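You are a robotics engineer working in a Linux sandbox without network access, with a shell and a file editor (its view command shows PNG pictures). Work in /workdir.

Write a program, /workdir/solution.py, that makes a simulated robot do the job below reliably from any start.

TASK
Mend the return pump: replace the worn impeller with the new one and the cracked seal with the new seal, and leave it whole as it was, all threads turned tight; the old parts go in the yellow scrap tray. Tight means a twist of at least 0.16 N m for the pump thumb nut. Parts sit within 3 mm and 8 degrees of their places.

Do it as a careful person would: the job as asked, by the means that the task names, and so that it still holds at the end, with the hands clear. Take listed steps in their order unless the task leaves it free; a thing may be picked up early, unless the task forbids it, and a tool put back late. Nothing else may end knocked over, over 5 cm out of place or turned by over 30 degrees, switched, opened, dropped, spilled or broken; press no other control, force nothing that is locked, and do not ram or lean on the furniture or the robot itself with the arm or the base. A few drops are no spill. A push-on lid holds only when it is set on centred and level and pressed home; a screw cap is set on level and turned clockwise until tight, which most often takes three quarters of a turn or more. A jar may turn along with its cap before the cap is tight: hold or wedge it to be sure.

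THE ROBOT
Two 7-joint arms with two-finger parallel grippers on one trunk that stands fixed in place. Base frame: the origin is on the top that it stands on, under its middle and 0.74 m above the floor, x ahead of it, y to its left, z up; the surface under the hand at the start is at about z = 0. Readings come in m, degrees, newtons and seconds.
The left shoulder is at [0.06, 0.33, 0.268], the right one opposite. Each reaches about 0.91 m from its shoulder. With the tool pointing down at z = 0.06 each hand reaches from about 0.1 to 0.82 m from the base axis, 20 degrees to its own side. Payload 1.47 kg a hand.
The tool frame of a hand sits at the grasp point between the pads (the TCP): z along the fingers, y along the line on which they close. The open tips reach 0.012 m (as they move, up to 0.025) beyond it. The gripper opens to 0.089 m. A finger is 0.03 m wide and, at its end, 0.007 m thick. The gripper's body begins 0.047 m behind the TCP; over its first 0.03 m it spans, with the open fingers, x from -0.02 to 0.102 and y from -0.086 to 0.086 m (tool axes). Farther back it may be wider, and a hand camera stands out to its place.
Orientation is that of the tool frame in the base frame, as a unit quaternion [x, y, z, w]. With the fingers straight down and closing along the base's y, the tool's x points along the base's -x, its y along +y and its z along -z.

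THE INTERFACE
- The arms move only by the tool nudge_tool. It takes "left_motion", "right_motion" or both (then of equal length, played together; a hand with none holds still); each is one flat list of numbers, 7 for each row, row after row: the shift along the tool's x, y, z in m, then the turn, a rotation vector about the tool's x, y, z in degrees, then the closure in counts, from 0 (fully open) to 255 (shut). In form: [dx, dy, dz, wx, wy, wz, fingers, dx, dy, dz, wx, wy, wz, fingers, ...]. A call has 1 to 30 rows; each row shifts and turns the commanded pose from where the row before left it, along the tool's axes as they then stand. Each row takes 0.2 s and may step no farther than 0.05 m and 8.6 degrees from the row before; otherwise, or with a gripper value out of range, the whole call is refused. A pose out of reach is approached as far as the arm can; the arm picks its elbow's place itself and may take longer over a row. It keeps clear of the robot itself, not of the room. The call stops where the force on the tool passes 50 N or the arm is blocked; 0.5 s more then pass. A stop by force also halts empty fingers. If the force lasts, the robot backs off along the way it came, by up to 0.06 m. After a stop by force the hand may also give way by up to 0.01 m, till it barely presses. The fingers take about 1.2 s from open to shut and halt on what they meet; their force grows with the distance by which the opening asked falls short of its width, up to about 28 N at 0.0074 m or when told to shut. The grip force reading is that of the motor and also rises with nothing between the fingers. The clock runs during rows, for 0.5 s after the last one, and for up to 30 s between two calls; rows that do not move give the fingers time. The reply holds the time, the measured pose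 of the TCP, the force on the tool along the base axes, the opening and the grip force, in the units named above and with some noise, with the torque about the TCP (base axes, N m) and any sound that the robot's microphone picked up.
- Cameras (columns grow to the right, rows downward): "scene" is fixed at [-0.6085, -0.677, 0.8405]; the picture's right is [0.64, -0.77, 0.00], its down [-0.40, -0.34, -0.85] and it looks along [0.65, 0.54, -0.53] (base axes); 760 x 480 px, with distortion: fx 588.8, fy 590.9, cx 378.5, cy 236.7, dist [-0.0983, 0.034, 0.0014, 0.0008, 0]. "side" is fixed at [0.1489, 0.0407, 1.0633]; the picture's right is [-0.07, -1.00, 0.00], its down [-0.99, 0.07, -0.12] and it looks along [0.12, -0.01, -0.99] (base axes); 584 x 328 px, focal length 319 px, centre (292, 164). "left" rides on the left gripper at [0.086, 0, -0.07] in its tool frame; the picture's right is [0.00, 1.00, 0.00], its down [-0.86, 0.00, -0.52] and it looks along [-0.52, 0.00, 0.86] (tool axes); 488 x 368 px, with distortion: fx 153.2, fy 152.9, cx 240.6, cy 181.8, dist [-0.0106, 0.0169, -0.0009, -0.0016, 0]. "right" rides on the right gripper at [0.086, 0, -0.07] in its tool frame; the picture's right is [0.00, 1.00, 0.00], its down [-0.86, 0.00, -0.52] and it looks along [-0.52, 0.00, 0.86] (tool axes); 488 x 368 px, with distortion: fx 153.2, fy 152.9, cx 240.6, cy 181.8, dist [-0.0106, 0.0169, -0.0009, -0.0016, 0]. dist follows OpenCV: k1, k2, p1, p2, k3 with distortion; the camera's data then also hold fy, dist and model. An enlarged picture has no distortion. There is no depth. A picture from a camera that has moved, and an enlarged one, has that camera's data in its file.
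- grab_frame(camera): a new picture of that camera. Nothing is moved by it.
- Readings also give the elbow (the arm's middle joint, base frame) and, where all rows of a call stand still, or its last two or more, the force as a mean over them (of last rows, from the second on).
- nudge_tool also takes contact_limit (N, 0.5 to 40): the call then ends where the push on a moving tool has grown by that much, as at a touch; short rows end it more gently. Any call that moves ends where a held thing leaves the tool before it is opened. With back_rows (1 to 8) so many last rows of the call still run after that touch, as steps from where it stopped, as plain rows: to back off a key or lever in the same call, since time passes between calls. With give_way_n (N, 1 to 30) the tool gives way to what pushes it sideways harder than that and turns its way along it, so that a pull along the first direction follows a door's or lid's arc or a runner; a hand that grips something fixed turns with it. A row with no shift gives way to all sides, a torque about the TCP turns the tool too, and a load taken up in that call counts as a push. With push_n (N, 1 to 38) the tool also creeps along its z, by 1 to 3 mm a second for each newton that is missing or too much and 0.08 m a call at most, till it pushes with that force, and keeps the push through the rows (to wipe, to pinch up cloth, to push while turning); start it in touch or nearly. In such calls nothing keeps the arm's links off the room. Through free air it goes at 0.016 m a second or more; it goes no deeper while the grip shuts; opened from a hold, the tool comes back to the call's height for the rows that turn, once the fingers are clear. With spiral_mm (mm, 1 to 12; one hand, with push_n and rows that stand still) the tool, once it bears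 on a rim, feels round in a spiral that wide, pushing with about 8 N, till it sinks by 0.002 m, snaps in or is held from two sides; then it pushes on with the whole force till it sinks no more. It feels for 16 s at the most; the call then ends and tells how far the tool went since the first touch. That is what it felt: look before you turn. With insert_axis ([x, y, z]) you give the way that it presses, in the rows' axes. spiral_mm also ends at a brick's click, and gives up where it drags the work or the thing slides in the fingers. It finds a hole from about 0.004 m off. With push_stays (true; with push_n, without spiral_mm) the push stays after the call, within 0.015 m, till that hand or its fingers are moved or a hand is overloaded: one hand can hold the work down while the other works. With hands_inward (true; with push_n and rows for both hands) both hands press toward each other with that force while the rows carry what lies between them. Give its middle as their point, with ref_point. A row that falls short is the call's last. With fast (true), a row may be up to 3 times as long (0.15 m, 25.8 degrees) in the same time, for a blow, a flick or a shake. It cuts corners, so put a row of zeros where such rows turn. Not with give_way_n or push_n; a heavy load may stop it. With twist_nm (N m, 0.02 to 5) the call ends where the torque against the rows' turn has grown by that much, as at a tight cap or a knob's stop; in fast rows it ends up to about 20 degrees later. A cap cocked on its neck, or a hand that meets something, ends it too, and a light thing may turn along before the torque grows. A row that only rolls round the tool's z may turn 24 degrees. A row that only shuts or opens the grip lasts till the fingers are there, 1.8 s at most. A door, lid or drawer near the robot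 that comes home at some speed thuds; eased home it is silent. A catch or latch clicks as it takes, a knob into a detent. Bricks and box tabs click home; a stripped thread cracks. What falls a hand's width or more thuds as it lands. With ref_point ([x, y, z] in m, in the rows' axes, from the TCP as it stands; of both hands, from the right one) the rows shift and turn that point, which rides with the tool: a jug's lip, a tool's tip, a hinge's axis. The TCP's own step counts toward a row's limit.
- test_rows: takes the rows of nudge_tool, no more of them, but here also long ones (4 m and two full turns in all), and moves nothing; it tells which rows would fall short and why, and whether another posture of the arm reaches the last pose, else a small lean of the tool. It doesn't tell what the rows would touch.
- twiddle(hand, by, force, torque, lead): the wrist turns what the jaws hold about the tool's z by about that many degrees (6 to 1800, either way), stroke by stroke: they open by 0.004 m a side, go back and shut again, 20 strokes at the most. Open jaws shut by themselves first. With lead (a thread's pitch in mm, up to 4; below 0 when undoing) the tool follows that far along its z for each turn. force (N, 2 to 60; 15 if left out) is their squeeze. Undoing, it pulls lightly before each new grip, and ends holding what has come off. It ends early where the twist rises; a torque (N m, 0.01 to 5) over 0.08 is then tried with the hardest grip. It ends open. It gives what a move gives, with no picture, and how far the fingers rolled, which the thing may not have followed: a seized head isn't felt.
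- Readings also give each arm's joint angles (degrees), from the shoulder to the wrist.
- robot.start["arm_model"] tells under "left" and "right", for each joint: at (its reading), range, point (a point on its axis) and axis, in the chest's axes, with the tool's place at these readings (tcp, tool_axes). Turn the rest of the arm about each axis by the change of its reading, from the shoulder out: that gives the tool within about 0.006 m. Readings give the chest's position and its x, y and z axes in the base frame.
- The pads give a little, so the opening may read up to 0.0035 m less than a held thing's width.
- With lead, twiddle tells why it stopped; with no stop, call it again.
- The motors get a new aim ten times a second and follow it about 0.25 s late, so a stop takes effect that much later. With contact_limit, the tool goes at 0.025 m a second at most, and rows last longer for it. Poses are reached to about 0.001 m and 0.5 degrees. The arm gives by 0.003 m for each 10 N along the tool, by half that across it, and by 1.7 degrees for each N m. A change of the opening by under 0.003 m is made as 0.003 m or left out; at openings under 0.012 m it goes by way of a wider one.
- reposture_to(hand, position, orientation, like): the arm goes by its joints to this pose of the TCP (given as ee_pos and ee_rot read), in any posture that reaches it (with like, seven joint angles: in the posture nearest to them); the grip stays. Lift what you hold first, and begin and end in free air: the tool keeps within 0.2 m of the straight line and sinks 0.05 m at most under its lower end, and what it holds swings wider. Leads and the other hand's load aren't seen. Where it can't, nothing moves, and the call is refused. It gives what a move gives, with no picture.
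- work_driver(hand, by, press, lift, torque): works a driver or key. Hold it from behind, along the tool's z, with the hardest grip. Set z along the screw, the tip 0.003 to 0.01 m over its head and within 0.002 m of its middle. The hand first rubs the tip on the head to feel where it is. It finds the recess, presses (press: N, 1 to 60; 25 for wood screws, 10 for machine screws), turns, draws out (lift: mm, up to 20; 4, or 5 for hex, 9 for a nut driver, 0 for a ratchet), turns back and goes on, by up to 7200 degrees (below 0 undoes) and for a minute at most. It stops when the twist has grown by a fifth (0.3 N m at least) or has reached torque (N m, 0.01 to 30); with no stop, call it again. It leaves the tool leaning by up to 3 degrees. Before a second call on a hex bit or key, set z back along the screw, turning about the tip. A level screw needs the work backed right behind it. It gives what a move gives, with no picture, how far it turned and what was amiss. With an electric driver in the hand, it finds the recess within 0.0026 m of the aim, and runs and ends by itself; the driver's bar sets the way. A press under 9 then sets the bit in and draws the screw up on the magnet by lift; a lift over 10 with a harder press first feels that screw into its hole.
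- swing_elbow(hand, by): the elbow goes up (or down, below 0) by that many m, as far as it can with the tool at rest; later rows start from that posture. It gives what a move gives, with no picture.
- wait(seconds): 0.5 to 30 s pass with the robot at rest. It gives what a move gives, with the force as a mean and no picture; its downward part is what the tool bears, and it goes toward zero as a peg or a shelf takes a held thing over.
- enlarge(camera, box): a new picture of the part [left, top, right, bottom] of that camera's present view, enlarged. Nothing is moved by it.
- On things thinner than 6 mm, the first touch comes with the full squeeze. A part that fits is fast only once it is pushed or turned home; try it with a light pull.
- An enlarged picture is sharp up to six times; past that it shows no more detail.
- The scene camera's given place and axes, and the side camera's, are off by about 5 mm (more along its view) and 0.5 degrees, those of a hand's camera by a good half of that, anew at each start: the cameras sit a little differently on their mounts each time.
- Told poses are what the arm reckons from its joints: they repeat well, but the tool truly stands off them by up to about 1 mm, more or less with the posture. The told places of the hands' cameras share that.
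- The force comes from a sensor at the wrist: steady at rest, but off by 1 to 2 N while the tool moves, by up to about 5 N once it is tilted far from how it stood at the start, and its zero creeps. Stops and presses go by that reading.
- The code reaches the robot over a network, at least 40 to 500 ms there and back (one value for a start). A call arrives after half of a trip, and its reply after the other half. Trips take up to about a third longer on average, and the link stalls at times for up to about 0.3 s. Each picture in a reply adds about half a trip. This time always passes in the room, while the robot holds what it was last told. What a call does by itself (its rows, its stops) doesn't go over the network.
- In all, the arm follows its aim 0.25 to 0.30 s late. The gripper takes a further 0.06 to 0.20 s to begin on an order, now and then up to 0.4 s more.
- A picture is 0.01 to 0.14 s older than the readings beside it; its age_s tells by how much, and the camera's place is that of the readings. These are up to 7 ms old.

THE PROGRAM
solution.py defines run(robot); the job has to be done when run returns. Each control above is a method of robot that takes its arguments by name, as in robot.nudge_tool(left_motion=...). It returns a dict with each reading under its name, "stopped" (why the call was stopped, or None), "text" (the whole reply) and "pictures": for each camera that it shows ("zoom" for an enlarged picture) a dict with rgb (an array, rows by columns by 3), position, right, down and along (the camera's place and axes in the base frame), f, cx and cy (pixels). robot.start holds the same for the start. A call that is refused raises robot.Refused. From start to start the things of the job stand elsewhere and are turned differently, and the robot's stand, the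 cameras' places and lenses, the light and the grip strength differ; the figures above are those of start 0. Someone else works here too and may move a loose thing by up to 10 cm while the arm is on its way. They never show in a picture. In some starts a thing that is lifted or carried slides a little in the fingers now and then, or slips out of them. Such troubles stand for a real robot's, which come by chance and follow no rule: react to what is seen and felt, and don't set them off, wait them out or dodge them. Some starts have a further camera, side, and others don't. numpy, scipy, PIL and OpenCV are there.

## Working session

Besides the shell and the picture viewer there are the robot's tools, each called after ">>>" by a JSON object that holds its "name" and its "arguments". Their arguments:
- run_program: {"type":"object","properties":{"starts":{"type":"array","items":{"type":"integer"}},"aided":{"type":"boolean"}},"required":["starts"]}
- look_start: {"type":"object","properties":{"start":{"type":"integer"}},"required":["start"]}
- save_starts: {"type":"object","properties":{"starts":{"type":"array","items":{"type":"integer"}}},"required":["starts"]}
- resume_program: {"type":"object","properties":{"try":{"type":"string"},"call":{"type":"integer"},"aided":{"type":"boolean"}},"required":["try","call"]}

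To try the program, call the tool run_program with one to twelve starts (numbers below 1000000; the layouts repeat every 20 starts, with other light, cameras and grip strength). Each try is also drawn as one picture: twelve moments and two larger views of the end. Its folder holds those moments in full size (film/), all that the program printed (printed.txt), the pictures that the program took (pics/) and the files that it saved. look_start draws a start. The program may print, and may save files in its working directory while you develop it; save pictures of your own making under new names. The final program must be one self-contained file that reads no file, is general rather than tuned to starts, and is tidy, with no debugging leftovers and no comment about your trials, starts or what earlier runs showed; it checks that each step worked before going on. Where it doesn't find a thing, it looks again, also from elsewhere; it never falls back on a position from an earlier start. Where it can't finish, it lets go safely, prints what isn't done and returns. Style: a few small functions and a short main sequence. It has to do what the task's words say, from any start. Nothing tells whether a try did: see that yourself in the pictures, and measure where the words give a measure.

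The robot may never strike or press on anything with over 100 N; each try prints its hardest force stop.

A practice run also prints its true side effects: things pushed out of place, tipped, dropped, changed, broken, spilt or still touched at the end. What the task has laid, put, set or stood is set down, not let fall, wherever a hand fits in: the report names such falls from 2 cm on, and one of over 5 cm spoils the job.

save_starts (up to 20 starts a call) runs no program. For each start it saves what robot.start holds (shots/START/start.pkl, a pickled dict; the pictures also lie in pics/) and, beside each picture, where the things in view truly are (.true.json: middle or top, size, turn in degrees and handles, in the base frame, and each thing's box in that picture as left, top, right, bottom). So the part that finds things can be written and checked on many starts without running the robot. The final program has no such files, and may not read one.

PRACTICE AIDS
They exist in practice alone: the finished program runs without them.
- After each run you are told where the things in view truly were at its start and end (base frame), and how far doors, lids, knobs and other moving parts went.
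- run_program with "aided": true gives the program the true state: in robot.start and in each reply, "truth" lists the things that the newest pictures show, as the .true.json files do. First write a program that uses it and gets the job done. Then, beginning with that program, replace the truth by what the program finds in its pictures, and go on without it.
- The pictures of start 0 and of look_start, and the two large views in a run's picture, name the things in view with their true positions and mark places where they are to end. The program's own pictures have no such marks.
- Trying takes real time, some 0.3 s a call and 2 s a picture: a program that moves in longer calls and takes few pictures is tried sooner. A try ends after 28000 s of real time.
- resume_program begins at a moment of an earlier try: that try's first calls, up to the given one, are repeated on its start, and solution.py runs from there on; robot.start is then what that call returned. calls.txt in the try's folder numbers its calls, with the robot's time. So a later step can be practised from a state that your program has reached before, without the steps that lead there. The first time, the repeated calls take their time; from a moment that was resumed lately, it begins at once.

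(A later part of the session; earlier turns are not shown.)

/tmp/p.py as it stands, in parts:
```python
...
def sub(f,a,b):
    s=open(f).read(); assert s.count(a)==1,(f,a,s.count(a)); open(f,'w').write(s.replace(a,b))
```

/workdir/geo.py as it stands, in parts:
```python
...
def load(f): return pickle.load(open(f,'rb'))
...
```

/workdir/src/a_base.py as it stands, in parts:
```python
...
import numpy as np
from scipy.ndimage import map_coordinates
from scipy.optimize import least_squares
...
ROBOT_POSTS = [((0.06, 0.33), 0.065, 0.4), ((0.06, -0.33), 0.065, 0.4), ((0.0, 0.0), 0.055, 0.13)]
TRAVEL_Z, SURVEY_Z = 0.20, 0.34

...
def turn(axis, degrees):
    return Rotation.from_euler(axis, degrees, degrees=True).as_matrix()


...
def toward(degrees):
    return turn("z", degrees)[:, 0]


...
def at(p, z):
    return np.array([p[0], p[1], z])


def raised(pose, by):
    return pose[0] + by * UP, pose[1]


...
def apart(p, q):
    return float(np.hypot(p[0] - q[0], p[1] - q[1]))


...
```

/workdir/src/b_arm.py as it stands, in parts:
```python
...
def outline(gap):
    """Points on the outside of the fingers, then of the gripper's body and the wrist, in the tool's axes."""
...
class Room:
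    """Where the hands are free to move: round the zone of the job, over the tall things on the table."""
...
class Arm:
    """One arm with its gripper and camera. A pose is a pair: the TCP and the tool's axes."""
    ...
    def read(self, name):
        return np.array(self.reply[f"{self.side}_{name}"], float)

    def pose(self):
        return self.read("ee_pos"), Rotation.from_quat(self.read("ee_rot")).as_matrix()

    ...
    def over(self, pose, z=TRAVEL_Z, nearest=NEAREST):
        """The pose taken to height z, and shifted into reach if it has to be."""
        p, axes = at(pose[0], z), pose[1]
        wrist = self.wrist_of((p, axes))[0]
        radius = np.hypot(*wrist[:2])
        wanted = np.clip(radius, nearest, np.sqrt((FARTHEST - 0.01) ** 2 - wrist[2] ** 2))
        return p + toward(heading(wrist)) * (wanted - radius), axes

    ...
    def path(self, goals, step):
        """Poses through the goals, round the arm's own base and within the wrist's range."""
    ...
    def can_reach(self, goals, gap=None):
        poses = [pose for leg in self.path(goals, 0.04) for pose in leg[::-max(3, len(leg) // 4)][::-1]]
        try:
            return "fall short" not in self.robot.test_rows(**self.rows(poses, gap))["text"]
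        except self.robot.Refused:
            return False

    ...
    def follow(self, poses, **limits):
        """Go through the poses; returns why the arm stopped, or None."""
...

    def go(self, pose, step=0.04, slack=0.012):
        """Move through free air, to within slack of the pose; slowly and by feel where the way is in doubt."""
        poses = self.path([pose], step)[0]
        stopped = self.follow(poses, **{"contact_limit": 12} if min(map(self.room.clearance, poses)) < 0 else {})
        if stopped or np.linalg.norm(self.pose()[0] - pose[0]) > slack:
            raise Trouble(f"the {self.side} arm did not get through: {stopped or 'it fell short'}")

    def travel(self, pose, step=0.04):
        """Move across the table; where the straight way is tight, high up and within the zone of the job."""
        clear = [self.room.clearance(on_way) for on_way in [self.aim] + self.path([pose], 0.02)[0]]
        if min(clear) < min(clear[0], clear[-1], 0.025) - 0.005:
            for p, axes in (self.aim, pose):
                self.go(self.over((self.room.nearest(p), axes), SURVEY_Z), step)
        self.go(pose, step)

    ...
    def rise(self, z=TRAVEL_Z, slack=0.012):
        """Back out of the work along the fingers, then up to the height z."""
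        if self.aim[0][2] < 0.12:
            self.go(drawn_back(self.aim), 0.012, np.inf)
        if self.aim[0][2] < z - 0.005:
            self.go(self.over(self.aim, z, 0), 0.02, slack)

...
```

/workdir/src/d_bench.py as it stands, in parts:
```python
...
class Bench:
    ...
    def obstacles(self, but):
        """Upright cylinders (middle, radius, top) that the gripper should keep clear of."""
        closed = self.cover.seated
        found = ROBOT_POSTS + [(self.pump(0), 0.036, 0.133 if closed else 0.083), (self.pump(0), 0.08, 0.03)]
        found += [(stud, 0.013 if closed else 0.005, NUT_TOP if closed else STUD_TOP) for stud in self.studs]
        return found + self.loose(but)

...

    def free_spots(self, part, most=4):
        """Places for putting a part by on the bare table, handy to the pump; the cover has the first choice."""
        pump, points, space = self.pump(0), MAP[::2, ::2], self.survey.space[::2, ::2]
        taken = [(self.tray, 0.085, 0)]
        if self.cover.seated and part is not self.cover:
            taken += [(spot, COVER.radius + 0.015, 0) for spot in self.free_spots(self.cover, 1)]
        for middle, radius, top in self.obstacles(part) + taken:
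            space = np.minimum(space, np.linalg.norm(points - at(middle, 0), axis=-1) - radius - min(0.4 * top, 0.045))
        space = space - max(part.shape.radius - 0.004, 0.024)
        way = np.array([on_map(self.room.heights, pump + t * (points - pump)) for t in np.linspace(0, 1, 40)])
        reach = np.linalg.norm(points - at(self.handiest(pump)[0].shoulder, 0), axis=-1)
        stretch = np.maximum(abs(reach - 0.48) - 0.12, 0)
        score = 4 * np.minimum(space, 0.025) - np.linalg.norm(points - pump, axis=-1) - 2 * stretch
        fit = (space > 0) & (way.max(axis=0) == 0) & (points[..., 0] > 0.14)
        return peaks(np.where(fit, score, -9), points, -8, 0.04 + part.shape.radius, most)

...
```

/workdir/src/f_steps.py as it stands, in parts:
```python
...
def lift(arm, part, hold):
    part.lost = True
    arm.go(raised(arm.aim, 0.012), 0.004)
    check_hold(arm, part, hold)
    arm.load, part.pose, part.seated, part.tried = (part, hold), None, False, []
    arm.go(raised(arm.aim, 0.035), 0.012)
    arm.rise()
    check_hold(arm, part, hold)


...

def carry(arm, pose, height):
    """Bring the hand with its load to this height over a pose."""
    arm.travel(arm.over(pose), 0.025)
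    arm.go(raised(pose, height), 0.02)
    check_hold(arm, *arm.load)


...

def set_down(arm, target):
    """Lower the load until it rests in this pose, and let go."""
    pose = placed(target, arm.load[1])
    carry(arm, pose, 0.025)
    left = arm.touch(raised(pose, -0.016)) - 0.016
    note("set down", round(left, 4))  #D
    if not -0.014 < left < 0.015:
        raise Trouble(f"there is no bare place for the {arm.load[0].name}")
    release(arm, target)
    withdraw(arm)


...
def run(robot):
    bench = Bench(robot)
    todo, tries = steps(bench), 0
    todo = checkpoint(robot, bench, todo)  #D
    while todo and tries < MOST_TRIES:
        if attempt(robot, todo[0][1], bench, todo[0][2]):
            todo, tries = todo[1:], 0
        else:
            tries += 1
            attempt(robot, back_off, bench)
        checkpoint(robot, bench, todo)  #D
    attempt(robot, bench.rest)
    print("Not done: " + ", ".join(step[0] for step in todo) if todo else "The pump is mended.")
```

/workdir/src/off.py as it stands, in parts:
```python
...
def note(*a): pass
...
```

```bash
cd /workdir; cat src/e_find.py; cat build.sh; cat src/z_dev.py | head -80
```

```text
# ---------------------------------------------------------------- finding things

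def find_pump(bench):
    """The tops of the two thumb nuts, or None."""
    for guess in bench.survey.pumps():
        arm = bench.use(bench.handiest(guess)[0], guess)
        nuts = find_hole_pair(arm.look(guess, 0.09), guess, 0.08, NUT_HOLE)
        if nuts is not None:
            return nuts
    return None


def find_everything(bench):
    for stations in SURVEYS:
        bench.survey = bench.look_round(stations)
        found = [next(iter(bench.survey.patches(*patch)), None) for patch in (SEAL_PATCH, IMPELLER_PATCH, TRAY_PATCH)]
        if any(place is None for place in found):
            continue
        for place in found:
            bench.room.take_in(place, 0.02)
        bench.studs = find_pump(bench)
        note("found", found, bench.studs)  #D
        if bench.studs is not None:
            bench.room.take_in(bench.pump(0), 0.17)
            bench.new_seal.pose = found[0], np.eye(3)
            bench.new_impeller.pose = at(found[1], IMPELLER_HEIGHT), np.eye(3)
            bench.tray, bench.tray_along = found[2], found[2] - bench.pump(0)
            bench.room.heights = bench.survey.heights(list(zip([bench.pump(0)] + found, (0.12, 0.15, 0.06, 0.13))))
            return
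    raise Trouble("the pump, the spares or the tray are not to be seen")


def see_nuts(bench, arm):
    """Views of the closed pump from all round, each with the pixels of the two nuts."""
    middle, sights = bench.pump(NUT_TOP), []
    for roll, z in ((0, SURVEY_Z), (-110, 0.2), (-40, 0.175), (40, 0.175), (110, 0.2)):
        pose = arm.over(arm.upright(middle, roll), z, 0.3)
        if arm.can_reach([pose]):
            arm.go(pose)
            view = arm.look(middle, 0.07)
            nuts = find_hole_pair(view, middle, 0.075, NUT_HOLE)
            if nuts is not None:
                sights.append((view, view.pixels(np.array(sorted(nuts, key=lambda p: apart(p, bench.studs[0]))))))
    return sights


def calibrate(bench, arm):
    """Find the studs' places and the camera's mount that make the views of the nuts agree. Returns the views."""
    sights = see_nuts(bench, bench.use(arm))

    def misses(x):
        arm.mount[:], studs = x[:6], x[6:].reshape(2, 2)
        seen = np.array([view.on_level(pixels, NUT_TOP)[:, :2] for view, pixels in sights])
        span = apart(*studs) - STUD_SPAN
        return np.r_[(seen - studs).ravel() / 0.0002, x[:3] / 0.003, x[3:6] / 0.005, span / 0.0001]

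    if len(sights) >= 3:
        fit = least_squares(misses, np.r_[np.zeros(6), bench.studs[:, :2].ravel()], x_scale=0.001, loss="soft_l1")
        note("calibrated", arm.side, len(sights), (fit.x * 1000).round(1), abs(fit.fun).max().round(1))  #D
        if np.sum(abs(misses(fit.x)) > 4) <= 2 * (len(sights) > 3):
            arm.studs = bench.studs = np.c_[fit.x[6:].reshape(2, 2), [NUT_TOP] * 2]
            return [view for view, _ in sights]
    arm.mount[:] = 0
    return []


def get_ready(bench):
    find_everything(bench)
    views = [view for arm in bench.arms for view in calibrate(bench, arm)]
    if not views:
        raise Trouble("the pump cannot be measured")
    origin, axes = bench.seat(bench.cover)
    sides = sum(COVER.match(v, v.edges(2), np.array([origin] * 2), axes @ turn("z", [[0], [180]])) for v in views)
    note("outlet", sides / len(views), heading(axes[:, 0]))  #D
    bench.cover_turn += 180 * int(np.argmax(sides))
    for part in (*bench.nuts, bench.cover, bench.old_impeller, bench.old_seal):
        part.pose, part.seated = bench.seat(part), True


def look_at_tray(bench):
    """Note where the tray stands now; returns the picture."""
    for view in bench.views(bench.tray, 0.2, [(0, SURVEY_Z), (-120, 0.26), (120, 0.26)]):
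        seen = see_tray(view, bench.tray, 0.12)
        note("tray", seen)  #D
        if seen is not None:
            bench.tray, along = seen[0], toward(seen[1])
            bench.tray_along = along if along @ bench.tray_along > 0 else -along
            return view
    raise Trouble("the tray is not to be seen")


def seen_in_tray(bench, part):
    """Whether the part's colour hides the tray's yellow floor where the part should lie."""
    view, points = look_at_tray(bench), grid(part.middle(), 0.03, 0.001)
    _, green, blue = np.moveaxis(np.log(view.sample(view.rgb, points) + 6), 2, 0)
    hidden = (green - blue < 0.7 * np.percentile(green - blue, 75)) & bench.over_tray(points)
    share = np.mean(hidden * view.sample(view.coloured(part.colour), points))
    note("in tray", part.name, round(share, 2))  #D
    return bench.in_tray(part) and share > 0.085


def twist_of(ears, axes):
    """How far the line of the cover's ears is turned from where these axes have it."""
    return wrap(heading(ears[1] - ears[0]) - heading(axes[:, 0]), 180)


def sight(bench, arm, part, reaches=(0.03, 0.13)):
    """Look for an upright part where it was, then farther round; notes its pose and tells how far that changed."""
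    (before, axes), part.lost = part.pose, True
    for half in reaches:
        seen = part.see(arm.look(before, half + part.shape.radius), before, half)
        if seen is not None and seen.ndim == 2:
            axes, seen = turn("z", twist_of(seen, axes)) @ axes, seen.mean(axis=0)
        note("sight", part.name, half, None if seen is None else ((seen - before) * 1000).round(1))  #D
        if seen is None:
            continue
        if apart(seen, before) < 0.015 or all(apart(seen, p) > radius for p, radius, _ in bench.obstacles(part)):
            part.place((seen, axes))
            return apart(seen, before)
    raise Trouble(f"the {part.name} is not to be seen where it was")


def look_closely(bench, part, guess, again=True):
    """Fit a part's shape to pictures from all round a place; returns how well it fits, and the pose."""
    guess = at(guess, SEAL_SEAT + 0.005) if bench.in_pump_body(guess, 0) else guess
    stations = [(roll, max(TRAVEL_Z, guess[2] + 0.11)) for roll in (-120, 0, 120)]
    views = list(islice(bench.views(guess, part.shape.radius + 0.04, stations), 3))
    if len(views) < 2:
        return 0, None
    pose, score = part.shape.fit(views, guess, part.colour, bench.in_pump_body)
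    middle = part.shape.middle_of(pose)
    note("fit", part.name, "guess", guess.round(3), len(views), "score %.2f" % score, middle.round(3), round(tilt_of(pose[1])))  #D
    if again and score > WEAK_FIT and apart(middle, guess) > 0.018:
        return max((score, pose), look_closely(bench, part, middle, False), key=itemgetter(0))
    return score, pose


def locate(bench, part):
    """Find a lost part, however it lies: where it should be, else where something new has turned up or on the pump."""
    score, pose = look_closely(bench, part, part.middle())
    if score < CLEAR_FIT:
        known = [(p, radius + 0.012) for p, radius, _ in ROBOT_POSTS + bench.loose(part)] + [(bench.pump(0), 0.04)]
        survey = bench.look_round(bench.survey.stations)
        guesses = survey.arrivals(bench.survey, min(part.shape.radius + 0.003, 0.04), known)
        for guess in guesses[:2] + [part.shape.middle_of(bench.seat(part))] + guesses[2:]:
            if score < CLEAR_FIT and apart(guess, bench.room.nearest(guess)) < 0.2:
                score, pose = max((score, pose), look_closely(bench, part, guess), key=itemgetter(0))
    if score < FAIR_FIT:
        raise Trouble(f"the {part.name} is nowhere to be seen")
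    part.place(pose)
    offset = pose[0] - bench.seat(part)[0]
    in_seat = part.stands() and np.hypot(*offset[:2]) < 0.0035 and abs(offset[2]) < 0.009
    part.seated = in_seat and (part.seated or part.shape is SEAL)
#!/bin/bash
cd /workdir
if [ "$1" = final ]; then cat src/[a-h]_*.py | grep -v '#D$' > solution.py; else cat src/[a-h]_*.py $1 src/z_dev.py > solution.py; fi
python3 -m py_compile solution.py && wc -l solution.py


# ---- development wrapper
import time as _time, traceback as _tb
np.set_printoptions(suppress=True, linewidth=200)
_log = open("log.txt", "w") if __name__ != "offline" else None
def note(*a): print("#", *a, file=_log, flush=True)
class _Spy:
    def __init__(s, robot):
        s.r, s.start, s.Refused, s.n, s.T = robot, robot.start, robot.Refused, 0, {}
        s.last = {}; s.truth(robot.start)
    def truth(s, o):
        for t in o.get("truth") or []:
            if t["name"] in ("pump leaflet",): continue
            s.last[t["name"]] = t
            c = t.get("centre", t.get("top")); key = (tuple(c), t.get("tilt"))
            old = s.T.setdefault(t["name"], [])
            if key not in old:
                old.append(key); del old[:-3 if "nut" in t["name"] else -1]
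                print("   T", t["name"], c, t.get("yaw"), t.get("tilt"), file=_log)
    def __getattr__(s, name):
        f = getattr(s.r, name)
        def call(**k):
            s.n += 1
            args = {a: (len(v) // 7 if "motion" in a else np.round(v, 3).tolist() if isinstance(v, list) else v) for a, v in k.items() if a not in ("orientation", "like", "box")}
            try: o = f(**k)
            except s.Refused as e:
                print(s.n, name, args, "REFUSED", str(e)[:200], file=_log, flush=True); raise
            h = k.get("hand") or k.get("camera") or ("left" if "left_motion" in k else "right")
            extra = [l for l in o["text"].split("\n") if not l.startswith(("left", "right", "chest", "clock"))]
            if name == "test_rows":
                print(s.n, "test", h, o["text"][:160].replace("\n", " ") if "fall short" in o["text"] else "ok", file=_log, flush=True)
            elif name in ("enlarge", "grab_frame"): print(s.n, "pic", h, file=_log, flush=True)
            else:
                for a in ("left_motion", "right_motion", "hand", "position"): args.pop(a, None)
                print(s.n, name[:3], h[0], "t", o["clock"], o[h + "_ee_pos"], "F", o[h + "_force"], "gap", o[h + "_finger_gap"], o[h + "_grasp_force"], "q", [round(q) for q in o[h + "_joint angles"]], args or "", [e[:150] for e in extra] or "", file=_log, flush=True)
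            s.truth(o)
            return o
        return call
import pickle as _pk, zlib as _zl, base64 as _b64
_RESUME = globals().get("_RESUME")
def _copy(o, d):
    for k, v in d.items(): setattr(o, k, v)
def checkpoint(robot, bench, todo):
    global _RESUME
    if _RESUME:
        d = _pk.loads(_zl.decompress(_b64.b64decode(_RESUME))); _RESUME = None
        todo = todo[[t[0] for t in todo].index(d["name"]):]
        for o, e in zip(bench.arms + bench.parts, d["objects"]): _copy(o, e)
        _copy(bench, d["bench"]); _copy(bench.room, d["room"]); views = []
        for png, e in d["views"]:
            v = View(dict(e, rgb=cv2.imdecode(png, 1)), bench.arms[e["arm"]].mount); views.append(v)
        bench.survey = Survey(views, d["stations"]); robot.n = d["n"]
    if not todo: return todo
    note("STEP", todo[0][0], "after call", robot.n)
    if bench.survey is not None:
        plain = lambda o, *no: {k: v for k, v in vars(o).items() if k not in no}
        d = dict(name=todo[0][0], n=robot.n, objects=[plain(a, "robot", "reply", "load", "room") for a in bench.arms] + [{k: v for k, v in vars(p).items() if k in ("pose", "seated", "lost", "tried")} for p in bench.parts],
                 bench={k: v for k, v in vars(bench).items() if k not in ("arms", "parts", "nuts", "survey", "robot", "room") and not isinstance(v, (Part, Arm))}, stations=bench.survey.stations, room=dict(zone=bench.room.zone, heights=bench.room.heights.astype(np.float16)),
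                 views=[(cv2.imencode(".jpg", v.rgb.astype(np.uint8), [1, 95])[1], dict(f=v.f, cx=v.centre[0], cy=v.centre[1], position=v.place, right=v.axes[:, 0], down=v.axes[:, 1], along=v.axes[:, 2], arm=int(v.mount is bench.arms[1].mount))) for v in bench.survey.views])
        open("state_%d.txt" % robot.n, "w").write(_b64.b64encode(_zl.compress(_pk.dumps(d))).decode())
    return todo
_run = run
def run(robot):
    t = _time.time()
    try: _run(_Spy(robot))
    except Exception:
        note("EXC", _tb.format_exc())
        print(_tb.format_exc().strip().split("\n")[-1])
    note("wall", round(_time.time() - t))
```

```bash
cd /workdir; grep -v nudge_tool runs/044_start203/calls.txt | sed -n 40,50p; awk '$1>=105 && $1<=135' runs/044_start203/calls.txt | tr '\n' ';'; ls runs/044_start203/film; cat resume.sh
```

```text
56 85.2 s test_rows
126 217.1 s reposture_to
128 219.3 s test_rows
130 223.4 s enlarge
131 223.9 s test_rows
133 228.2 s enlarge
134 228.6 s test_rows
136 232.8 s enlarge
138 242.8 s reposture_to
140 244.1 s enlarge
141 246.7 s reposture_to
105 177.7 s nudge_tool;106 180.5 s nudge_tool;107 182.2 s nudge_tool;108 185.1 s nudge_tool;109 186.2 s nudge_tool;110 187.4 s nudge_tool;111 188.5 s nudge_tool;112 190.0 s nudge_tool;113 193.0 s nudge_tool;114 194.7 s nudge_tool;115 197.6 s nudge_tool;116 198.7 s nudge_tool;117 200.1 s nudge_tool;118 203.0 s nudge_tool;119 204.4 s nudge_tool;120 206.1 s nudge_tool;121 207.6 s nudge_tool;122 210.9 s nudge_tool;123 212.7 s nudge_tool;124 213.7 s nudge_tool;125 215.8 s nudge_tool;126 217.1 s reposture_to;127 219.0 s nudge_tool;128 219.3 s test_rows;129 223.1 s nudge_tool;130 223.4 s enlarge;131 223.9 s test_rows;132 227.8 s nudge_tool;133 228.2 s enlarge;134 228.6 s test_rows;135 232.5 s nudge_tool;00_0s.png
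01_48s.png
02_129s.png
03_204s.png
04_324s.png
05_631s.png
06_784s.png
07_1071s.png
08_1323s.png
09_1633s.png
10_2226s.png
11_2464s.png
#!/bin/bash
# resume.sh run call [extra source]
cd /workdir; (echo "_RESUME = '$(cat runs/$1/state_$2.txt)'"; cat $3 /dev/null) > /tmp/res.py; ./build.sh /tmp/res.py
```

```bash
cd /workdir; cat > solution.py <<'E'
def run(robot):
    o = robot.start
    print("start", o["clock"], o["right_ee_pos"], o["right_finger_gap"], o["text"][-300:])
    for t in o.get("truth") or []:
        print("  ", t["name"], t.get("centre", t.get("top")), t.get("tilt"))
    for k in range(14):
        o = robot.grab_frame(camera="scene")
        print(o.get("clock"), [(t.get("centre", t.get("top")), t.get("tilt")) for t in o.get("truth") or [] if "nut" in t["name"]])
E
```

```text
(no output)
```

>>> {"name": "resume_program", "arguments": {"try": "044_start203", "call": 122, "aided": true}}

```text
start 203: the program ran to its end; ended at 218 s after 14 calls; force stops 0; side effects: svc nut on the floor; picture: runs/045_start203/film.png
truly, at the start (base frame, m): new seal middle [0.331, -0.176, 0.02], turned -94.0 degrees; new impeller middle [0.195, -0.223, 0.026], turned 57.0 degrees; pump cover middle [0.197, 0.07, 0.108], turned -90.0 degrees; pump thumb nut middle [0.21, 0.118, 0.118], turned -90.0 degrees; pump thumb nut middle [0.21, 0.022, 0.118], turned -90.0 degrees; svc scrap top [0.393, 0.332, 0.004], turned -100.0 degrees; yellow scrap tray middle [0.393, 0.332, 0.015], turned -100.0 degrees; pump leaflet middle [0.584, -0.003, 0.133], turned -102.0 degrees; spares board middle [0.333, -0.136, 0.016], turned -94.0 degrees
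truly, at the end (base frame, m): 
start 210.9 [0.2817, 0.166, 0.1986] 0.0 0.5359]
right joints allow a turn about the tool's z of: [190.0, -170.0]
chest position: [-0.0, -0.0003, 0.2679]
chest axes: [[1.0, -0.0001, 0.0], [0.0001, 1.0, 0.0], [0.0, 0.0, 1.0]]
heard: thud
stopped in row 14 (right hand): the held thing left the tool; the commanded pose is now the measured one
   new seal [0.331, -0.176, 0.02] 0
   new impeller [0.195, -0.223, 0.026] 0
   pump cover [0.197, 0.07, 0.108] 0
   pump thumb nut [0.21, 0.118, 0.118] 0
   pump thumb nut [0.648, 0.254, 0.016] 74
   svc scrap [0.393, 0.332, 0.004] None
   yellow scrap tray [0.393, 0.332, 0.015] 0
   spares board [0.333, -0.136, 0.016] 0
   pump leaflet [0.584, -0.003, 0.133] 0
None [([0.21, 0.118, 0.118], 0), ([0.777, 0.289, -0.025], 45)]
None [([0.21, 0.118, 0.118], 0), ([0.508, 0.247, -0.683], 8)]
None [([0.21, 0.118, 0.118], 0), ([0.198, 0.137, -0.722], 14)]
None [([0.21, 0.118, 0.118], 0), ([0.254, 0.135, -0.731], 179)]
None []
None []
None []
None []
None []
None []
None []
None []
None []
None []
```

```bash
cd /workdir; cat src/a_base.py src/b_arm.py | grep -v '#D$' > /tmp/base.py; cat > /tmp/exp.py <<'E'

def run(robot):
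    import os
    rng = np.random.default_rng(int.from_bytes(os.urandom(4), "little"))
    arm = Arm(robot, "right", Room()); arm.gap_asked = 0
    p, axes = arm.aim
    z = HEIGHT
    goal = np.array([0.36, 0.12, z]) + np.r_[rng.uniform(-0.02, 0.02, 2), 0]
    legs = arm.path([(at(goal, 0.19) * 0.6 + 0.4 * p, axes), (goal, axes)], 0.04)
    poses = legs[0] + legs[1]
    n = len(poses)
    way = toward(rng.uniform(0, 360))
    for k in range(1, 31 - n):
        poses.append((goal + way * 0.002 * k, turn("z", -3 * k) @ axes))
    why = arm.follow(poses)
    hand = arm.pose()[0]
    out = []
    for k in range(8):
        o = arm.reply if k == 0 else robot.grab_frame(camera="scene")
        c = [t for t in o.get("truth") or [] if "nut" in t["name"] and apart(t["centre"], (0.21, 0.118)) > 0.002]
        if c: out.append((round(apart(c[0]["centre"], hand), 3), c[0]["centre"][2], c[0].get("tilt")))
    print("z", z, "rows", n, (why or "")[:22], hand.round(3), out[:2], out[-1:])
E
(cat /tmp/base.py; echo "HEIGHT = 0.20"; cat /tmp/exp.py) > solution.py
```

```text
(no output)
```

>>> {"name": "resume_program", "arguments": {"try": "044_start203", "call": 121, "aided": true}}

```text
start 203: the program ran to its end; ended at 216 s after 8 calls; force stops 0; side effects: none; picture: runs/046_start203/film.png
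truly, at the start (base frame, m): new seal middle [0.331, -0.176, 0.02], turned -94.0 degrees; new impeller middle [0.195, -0.223, 0.026], turned 57.0 degrees; pump cover middle [0.197, 0.07, 0.108], turned -90.0 degrees; pump thumb nut middle [0.21, 0.118, 0.118], turned -90.0 degrees; pump thumb nut middle [0.21, 0.022, 0.118], turned -90.0 degrees; svc scrap top [0.393, 0.332, 0.004], turned -100.0 degrees; yellow scrap tray middle [0.393, 0.332, 0.015], turned -100.0 degrees; pump leaflet middle [0.584, -0.003, 0.133], turned -102.0 degrees; spares board middle [0.333, -0.136, 0.016], turned -94.0 degrees
truly, at the end (base frame, m): new seal middle [0.331, -0.176, 0.02], turned -94.0 degrees; new impeller middle [0.195, -0.223, 0.026], turned 57.0 degrees; pump cover middle [0.197, 0.07, 0.108], turned -90.0 degrees; pump thumb nut middle [0.21, 0.118, 0.118], turned -90.0 degrees; pump thumb nut middle [0.361, 0.107, 0.009], turned -79.0 degrees; svc scrap top [0.393, 0.332, 0.004], turned -100.0 degrees; pump leaflet middle [0.584, -0.003, 0.133], turned -102.0 degrees; yellow scrap tray middle [0.393, 0.332, 0.015], turned -100.0 degrees; spares board middle [0.333, -0.136, 0.016], turned -94.0 degrees
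z 0.2 rows 5 stopped in row 22 (rig [0.37 0.11 0.2 ] [(0.02, 0.013, 80), (0.01, 0.009, 0)] [(0.01, 0.009, 0)]
```

```bash
cd /workdir; cat /tmp/p.py; cat > /tmp/e1.py <<'E'
import sys; sys.path.insert(0,'/tmp')
from p import sub
sub('src/a_base.py','from scipy.ndimage import map_coordinates','from scipy.ndimage import map_coordinates, maximum_filter1d')
sub('src/a_base.py','TRAVEL_Z, SURVEY_Z = 0.20, 0.34','TRAVEL_Z, SURVEY_Z, LOW_THINGS = 0.20, 0.34, 0.06')
sub('src/b_arm.py','''    def go(self, pose, step=0.04, slack=0.012):''','''    def go(self, pose, step=0.04, slack=0.012, via=()):''')
sub('src/b_arm.py','''        poses = self.path([pose], step)[0]
        stopped =''','''        poses = sum(self.path([*via, pose], step), [])
        stopped =''')
sub('src/d_bench.py','''    def free_spots(self, part, most=4):''','''    def least_height(self, pose, part, hold):
        """How low the hand may pass over a place with its load."""
        points = np.r_[outline(hold.opening), (part.shape.rim - hold.tcp) @ hold.axes] @ pose[1].T + at(pose[0], 0)
        tops = [np.where(np.hypot(*(points[:, :2] - middle[:2]).T) < radius + 0.03, max(top, LOW_THINGS), LOW_THINGS)
                for middle, radius, top in self.obstacles(part)]
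        return (np.max(tops, axis=0) + 0.02 - points[:, 2]).max()

    def low_way(self, arm, pose):
        """Poses that take a load to over a pose just clear of things, turning it at the lower end; or none."""
        (start, before), (end, after) = arm.aim, pose
        corner = (at(end, start[2]), before) if end[2] < start[2] else (start, after)
        way = [arm.aim] + sum(arm.path([corner, (at(end, start[2]), after)], 0.024), [])
        heights = maximum_filter1d([self.least_height(on_way, *arm.load) for on_way in way], 3)
        way = [(at(p, z), axes) for (p, axes), z in zip(way, heights)]
        steep = max(before[2, 2], after[2, 2]) < -0.85
        clear = steep and heights.max() < TRAVEL_Z + 0.015 and min(map(self.room.clearance, way)) > 0.01
        note("low way", arm.load[0].name, steep, clear, round(min(map(self.room.clearance, way)), 3), (heights * 1000).round().astype(int))  #D
        return way + way[-1:] if clear and arm.can_reach(way[::4] + [way[-1], pose]) else []

    def free_spots(self, part, most=4):''')
f='src/f_steps.py'
sub(f,'''    arm.go(raised(arm.aim, 0.035), 0.012)
    arm.rise()
''','''    arm.go(raised(arm.aim, 0.035), 0.012)
''')
sub(f,'''def carry(arm, pose, height):
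    """Bring the hand with its load to this height over a pose."""
    arm.travel(arm.over(pose), 0.025)
    arm.go(raised(pose, height), 0.02)
''','''def carry(bench, arm, pose, height):
    """Bring the hand with its load to this height over a pose; by a low way, where there is one."""
    way = bench.low_way(arm, raised(pose, height))
    if not way:
        arm.rise()
        arm.travel(arm.over(pose), 0.025)
    arm.go(raised(pose, height), 0.025, via=way)
''')
s=open(f).read()
s=s.replace('carry(arm, pose','carry(bench, arm, pose').replace('set_down(arm, ','set_down(bench, arm, ')
s=s.replace('''    print("Not done: " + ", ".join(step[0] for step in todo) if todo else "The pump is mended.")''','''    print("Not done: " + ", ".join(dict.fromkeys(step[0] for step in todo)) if todo else "The pump is mended.")''')
open(f,'w').write(s)
E
python3 /tmp/e1.py; diff -r old/src_044 src | grep '^[<>]' | wc -l; grep -n "carry(\|set_down(" src/*.py; ./build.sh; ls runs/043_start145/state_* | head -20; cat src/t_drop.py
```

```text
import re
def sub(f,a,b):
    s=open(f).read(); assert s.count(a)==1,(f,a,s.count(a)); open(f,'w').write(s.replace(a,b))
59
src/f_steps.py:53:def carry(bench, arm, pose, height):
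src/f_steps.py:75:def set_down(bench, arm, target):
src/f_steps.py:78:    carry(bench, arm, pose, 0.025)
src/f_steps.py:121:    set_down(bench, arm, target)
src/f_steps.py:177:                return set_down(bench, arm, spot)
src/f_steps.py:246:        set_down(bench, arm, spot)
src/f_steps.py:292:    carry(bench, arm, pose, 0.02)
src/f_steps.py:312:    carry(bench, arm, pose, 0.055)
src/f_steps.py:323:    carry(bench, arm, pose, 0.05)
src/f_steps.py:342:    carry(bench, arm, pose, 0.02)
src/t_drop.py:6:def carry(arm, pose, height, _carry=carry):
src/t_drop.py:22:    return _carry(arm, pose, height)
1660 solution.py
runs/043_start145/state_1041.txt
runs/043_start145/state_1157.txt
runs/043_start145/state_125.txt
runs/043_start145/state_1267.txt
runs/043_start145/state_1425.txt
runs/043_start145/state_1440.txt
runs/043_start145/state_1456.txt
runs/043_start145/state_1472.txt
runs/043_start145/state_199.txt
runs/043_start145/state_220.txt
runs/043_start145/state_292.txt
runs/043_start145/state_327.txt
runs/043_start145/state_359.txt
runs/043_start145/state_434.txt
runs/043_start145/state_464.txt
runs/043_start145/state_492.txt
runs/043_start145/state_517.txt
runs/043_start145/state_53.txt
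runs/043_start145/state_596.txt
runs/043_start145/state_626.txt


_rng = None
_ODDS = {"cover": 0.45, "thumb nut": 0.12, "worn impeller": 0.25, "cracked seal": 0.25, "new seal": 0.2, "new impeller": 0.3}
_dropped = {}
def carry(arm, pose, height, _carry=carry):
    global _rng
    if _rng is None: _rng = np.random.default_rng(int(abs(arm.robot.start["pictures"]["scene"]["position"][0]) * 1e5) + 1) if "scene" in arm.robot.start.get("pictures", {}) else np.random.default_rng(1)
    part, hold = arm.load
    if _rng.random() < _ODDS[part.name] and part not in _dropped:
        _dropped[part] = 1
        poses = arm.path([arm.over(pose)], 0.025)[0]
        k = int(_rng.integers(0, len(poses)))
        if k: arm.follow(poses[:k])
        rest = poses[k:k + 4]
        if part.name == "cover" and _rng.random() < 0.7:
            arm.go((arm.aim[0] + 0.03 * UP, arm.aim[1] @ turn("y", 45))); rest = [arm.aim]
        note("FORCED DROP", part.name, arm.aim[0].round(3))
        arm.gap_asked = hold.width + 0.02
        arm.follow(rest); arm.follow([arm.aim] * 3); arm.fingers(0)
        raise Trouble("dropped")
    return _carry(arm, pose, height)
```

>>> {"name": "run_program", "arguments": {"starts": [203]}}

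```text
start 203: the program ran to its end; ended at 1226 s after 644 calls; force stops 0; side effects: none; picture: runs/047_start203/film.png
truly, at the start (base frame, m): new seal middle [0.331, -0.176, 0.02], turned -94.0 degrees; new impeller middle [0.195, -0.223, 0.026], turned 57.0 degrees; pump cover middle [0.197, 0.07, 0.108], turned -90.0 degrees; pump thumb nut middle [0.21, 0.118, 0.118], turned -90.0 degrees; pump thumb nut middle [0.21, 0.022, 0.118], turned -90.0 degrees; svc scrap top [0.393, 0.332, 0.004], turned -100.0 degrees; yellow scrap tray middle [0.393, 0.332, 0.015], turned -100.0 degrees; pump leaflet middle [0.584, -0.003, 0.133], turned -102.0 degrees; spares board middle [0.333, -0.136, 0.016], turned -94.0 degrees
truly, at the end (base frame, m): new seal middle [0.21, 0.071, 0.081], turned -5.0 degrees; new impeller middle [0.21, 0.07, 0.07], turned 60.0 degrees; pump cover middle [0.197, 0.07, 0.108], turned -90.0 degrees; pump thumb nut middle [0.21, 0.118, 0.118], turned -74.0 degrees; pump thumb nut middle [0.21, 0.022, 0.118], turned -68.0 degrees; worn impeller middle [0.407, 0.369, 0.03], turned 30.0 degrees; cracked seal middle [0.388, 0.296, 0.007], turned 15.0 degrees; svc scrap top [0.393, 0.332, 0.004], turned -99.0 degrees
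Trouble: the left arm did not get through: stopped in row 4 (left hand): the held thing left the tool; the commanded pose is now the measured one
Trouble: the new impeller is not in the fingers
The pump is mended.
```

```bash
cd /workdir; ls runs | tail -4; wc -l solution.py; grep -a -A1 "low way" runs/047_start203/log.txt | cut -c1-260; grep -a -B6 -A8 TROUBLE runs/047_start203/log.txt | cut -c1-230 | head -50
```

```text
044_start219
045_start203
046_start203
047_start203
1660 solution.py
# low way thumb nut True True 0.085 [184 184 184 184 184 184 178 123 111 111 111 111 111 111 111 111 111 111 111 111 111 111 111 111]
120 test right ok
--
# low way thumb nut True False 0.158 [184 184 373 373 373 373 373 373 373 373 373 373 373 373 373 373 373 373 373]
196 nud r t 353.2 [0.1934, 0.2239, 0.1995] F [0.0, 0.1, 0.0] gap 0.0248 28.0 q [64, 21, 15, 95, -6, 65, 5]  
--
# low way cover True True 0.114 [198 198 198 198 193 162 158 139 139 139 139 139 139 139 139 139 139 139 139 139]
218 test right ok
--
# low way worn impeller True True 0.067 [206 206 206 206 206 167 147 147 147 147 147 147 147 147 147 147 147 147 147 148 148 148 148 148 148 148 148 148 149 149 149 149]
245 test left ok
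--
# low way cracked seal True True 0.076 [165 165 165 165 165 107 107 107 107 107 107 108 108 109 110 111 113 114 115 116 117 118 119 121 122 123 124 125 125]
283 test left ok
--
# low way new seal True True 0.076 [107 107 107 107 107 107 108 108 108 108 108 109 109 109 109 109 109 109 165 166 166 167 167 167]
311 test right ok
--
# low way new impeller True False 0.087 [373 373 152 152 145 145 145 145 145 145 204 204 204 204 204 204]
337 nud l t 589.4 [0.1949, -0.2226, 0.1576] F [-0.5, 0.7, 0.2] gap 0.0044 1.7 q [68, 23, 10, 99, -5, 58, 4]  ['stopped in row 4 (left hand): the held thing left the tool; the commanded pose is now the measured one']
--
# low way new impeller True False 0.088 [373 373 152 152 145 145 145 145 145 145 204 204 204 204 204 204]
373 nud l t 656.3 [0.1958, -0.2221, 0.1566] F [-0.2, 0.1, -0.6] gap 0.0375 27.2 q [67, 23, 10, 99, -5, 58, 8]  
--
# low way cover True True 0.114 [139 139 139 139 139 139 139 139 139 139 139 139 139 158 162 193 198 198 198 198]
399 test right ok
--
# low way thumb nut True True 0.085 [111 111 111 111 111 111 111 111 111 111 111 111 111 111 111 111 123 178 184 184 184 184 184 184 184]
425 test right ok
--
# low way thumb nut True False 0.158 [373 373 373 373 373 373 373 373 373 373 373 373 373 373 373 373 373 184 184]
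508 nud r t 912.5 [0.194, 0.2258, 0.1224] F [-0.3, 0.2, 0.2] gap 0.0248 28.1 q [72, 26, 6, 101, -3, 54, 4]  
333 nud l t 582.9 [0.1957, -0.2227, 0.0639] F [-0.1, 0.3, 0.1] gap 0.0504 0.0 q [69, 31, 8, 104, -6, 46, 5] {'contact_limit': 4} 
334 nud l t 584.6 [0.1956, -0.2229, 0.0644] F [-0.1, 0.1, 0.4] gap 0.038 27.8 q [69, 31, 8, 104, -6, 46, 5]  
335 nud l t 586.3 [0.1954, -0.2226, 0.0764] F [-0.4, 0.1, -0.3] gap 0.038 28.3 q [69, 29, 8, 104, -6, 48, 5]  
336 nud l t 587.8 [0.1952, -0.2222, 0.1117] F [-0.6, 0.3, -0.4] gap 0.038 27.6 q [68, 26, 9, 102, -5, 52, 5]  
# low way new impeller True False 0.087 [373 373 152 152 145 145 145 145 145 145 204 204 204 204 204 204]
337 nud l t 589.4 [0.1949, -0.2226, 0.1576] F [-0.5, 0.7, 0.2] gap 0.0044 1.7 q [68, 23, 10, 99, -5, 58, 4]  ['stopped in row 4 (left hand): the held thing left the tool; the commanded pose is now the measured one']
# TROUBLE the left arm did not get through: stopped in row 4 (left hand): the held thing left the tool; the commanded pose is now the measured one
338 nud l t 591.2 [0.195, -0.2226, 0.1577] F [-0.6, 0.5, 0.2] gap 0.0504 0.0 q [68, 23, 10, 99, -5, 58, 4]  
339 nud l t 592.3 [0.195, -0.2226, 0.1577] F [-0.8, 0.2, 0.1] gap 0.0504 0.1 q [68, 23, 10, 99, -5, 58, 4]  
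340 nud l t 593.8 [0.1948, -0.2224, 0.1998] F [-0.4, 0.7, 0.1] gap 0.0504 0.0 q [68, 20, 10, 96, -4, 64, 4]  
# STEP fit the new impeller after call 340
341 nud l t 595.9 [0.1953, -0.2221, 0.3002] F [-0.7, 0.1, 0.2] gap 0.0504 0.0 q [67, 18, 11, 82, -4, 80, 4]  
342 rep l t 597.2 [0.1952, -0.2229, 0.3403] F [-0.9, 0.2, 0.4] gap 0.0504 0.0 q [74, 20, 2, 73, -1, 87, 1]  
343 nud l t 598.9 [0.1953, -0.223, 0.3404] F [-0.2, 0.3, 0.2] gap 0.0883 0.2 q [74, 20, 2, 73, -1, 87, 0]  
344 test left ok
```

View /workdir/runs/047_start203/film.png

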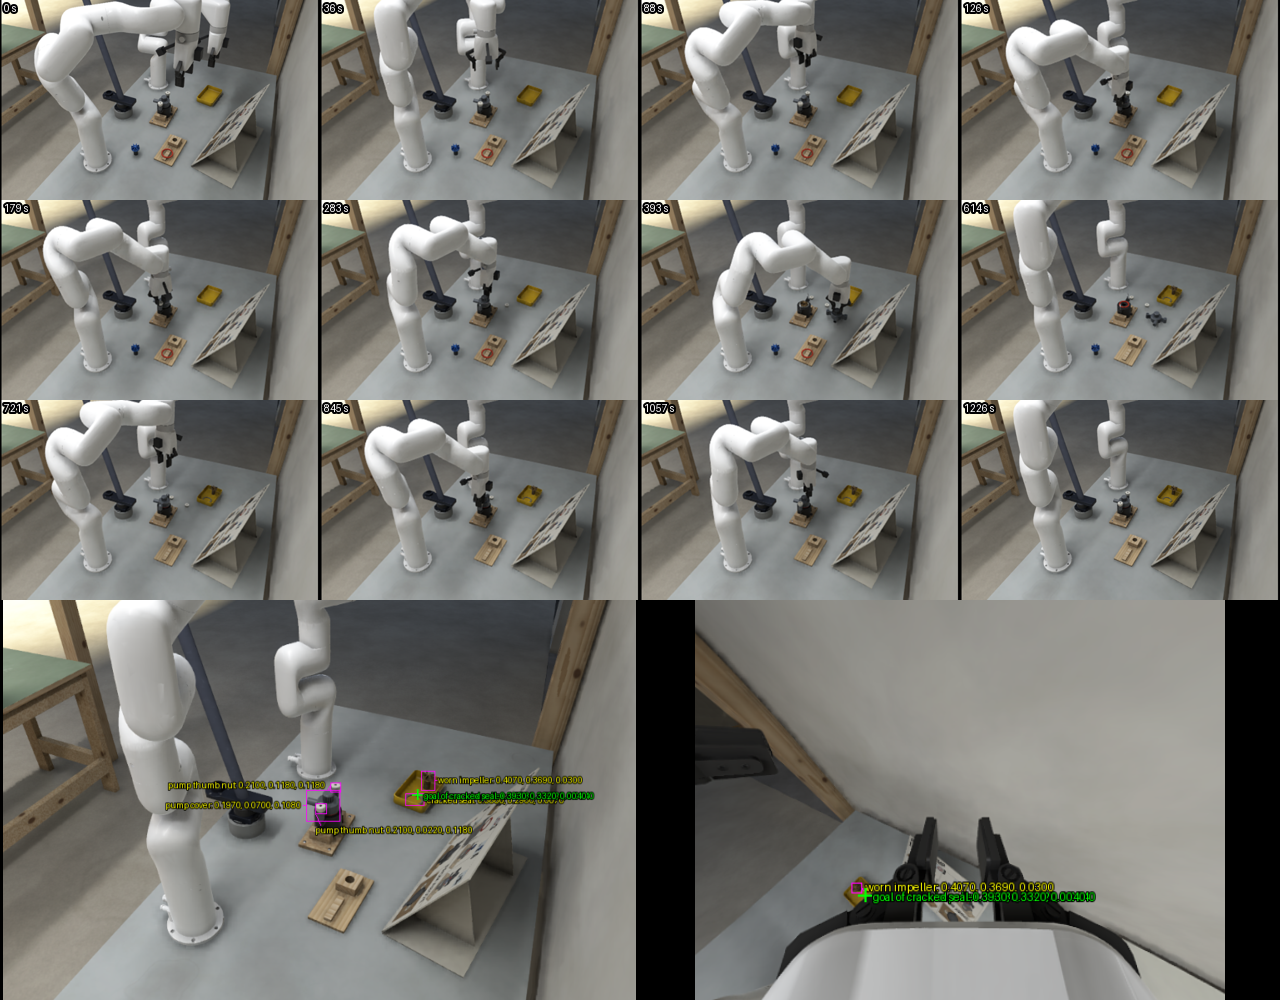

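```bash
cd /workdir; python3 - <<'E'
import sys; sys.path.insert(0,'/tmp')
from p import sub
sub('src/d_bench.py','''                for middle, radius, top in self.obstacles(part)]
        return (np.max(tops''','''                for middle, radius, top in self.obstacles(part) if top < TRAVEL_Z]
        return (np.max(tops''')
E
./build.sh; rm -rf old/src_048; cp -r src old/src_048
```

```text
1660 solution.py
```

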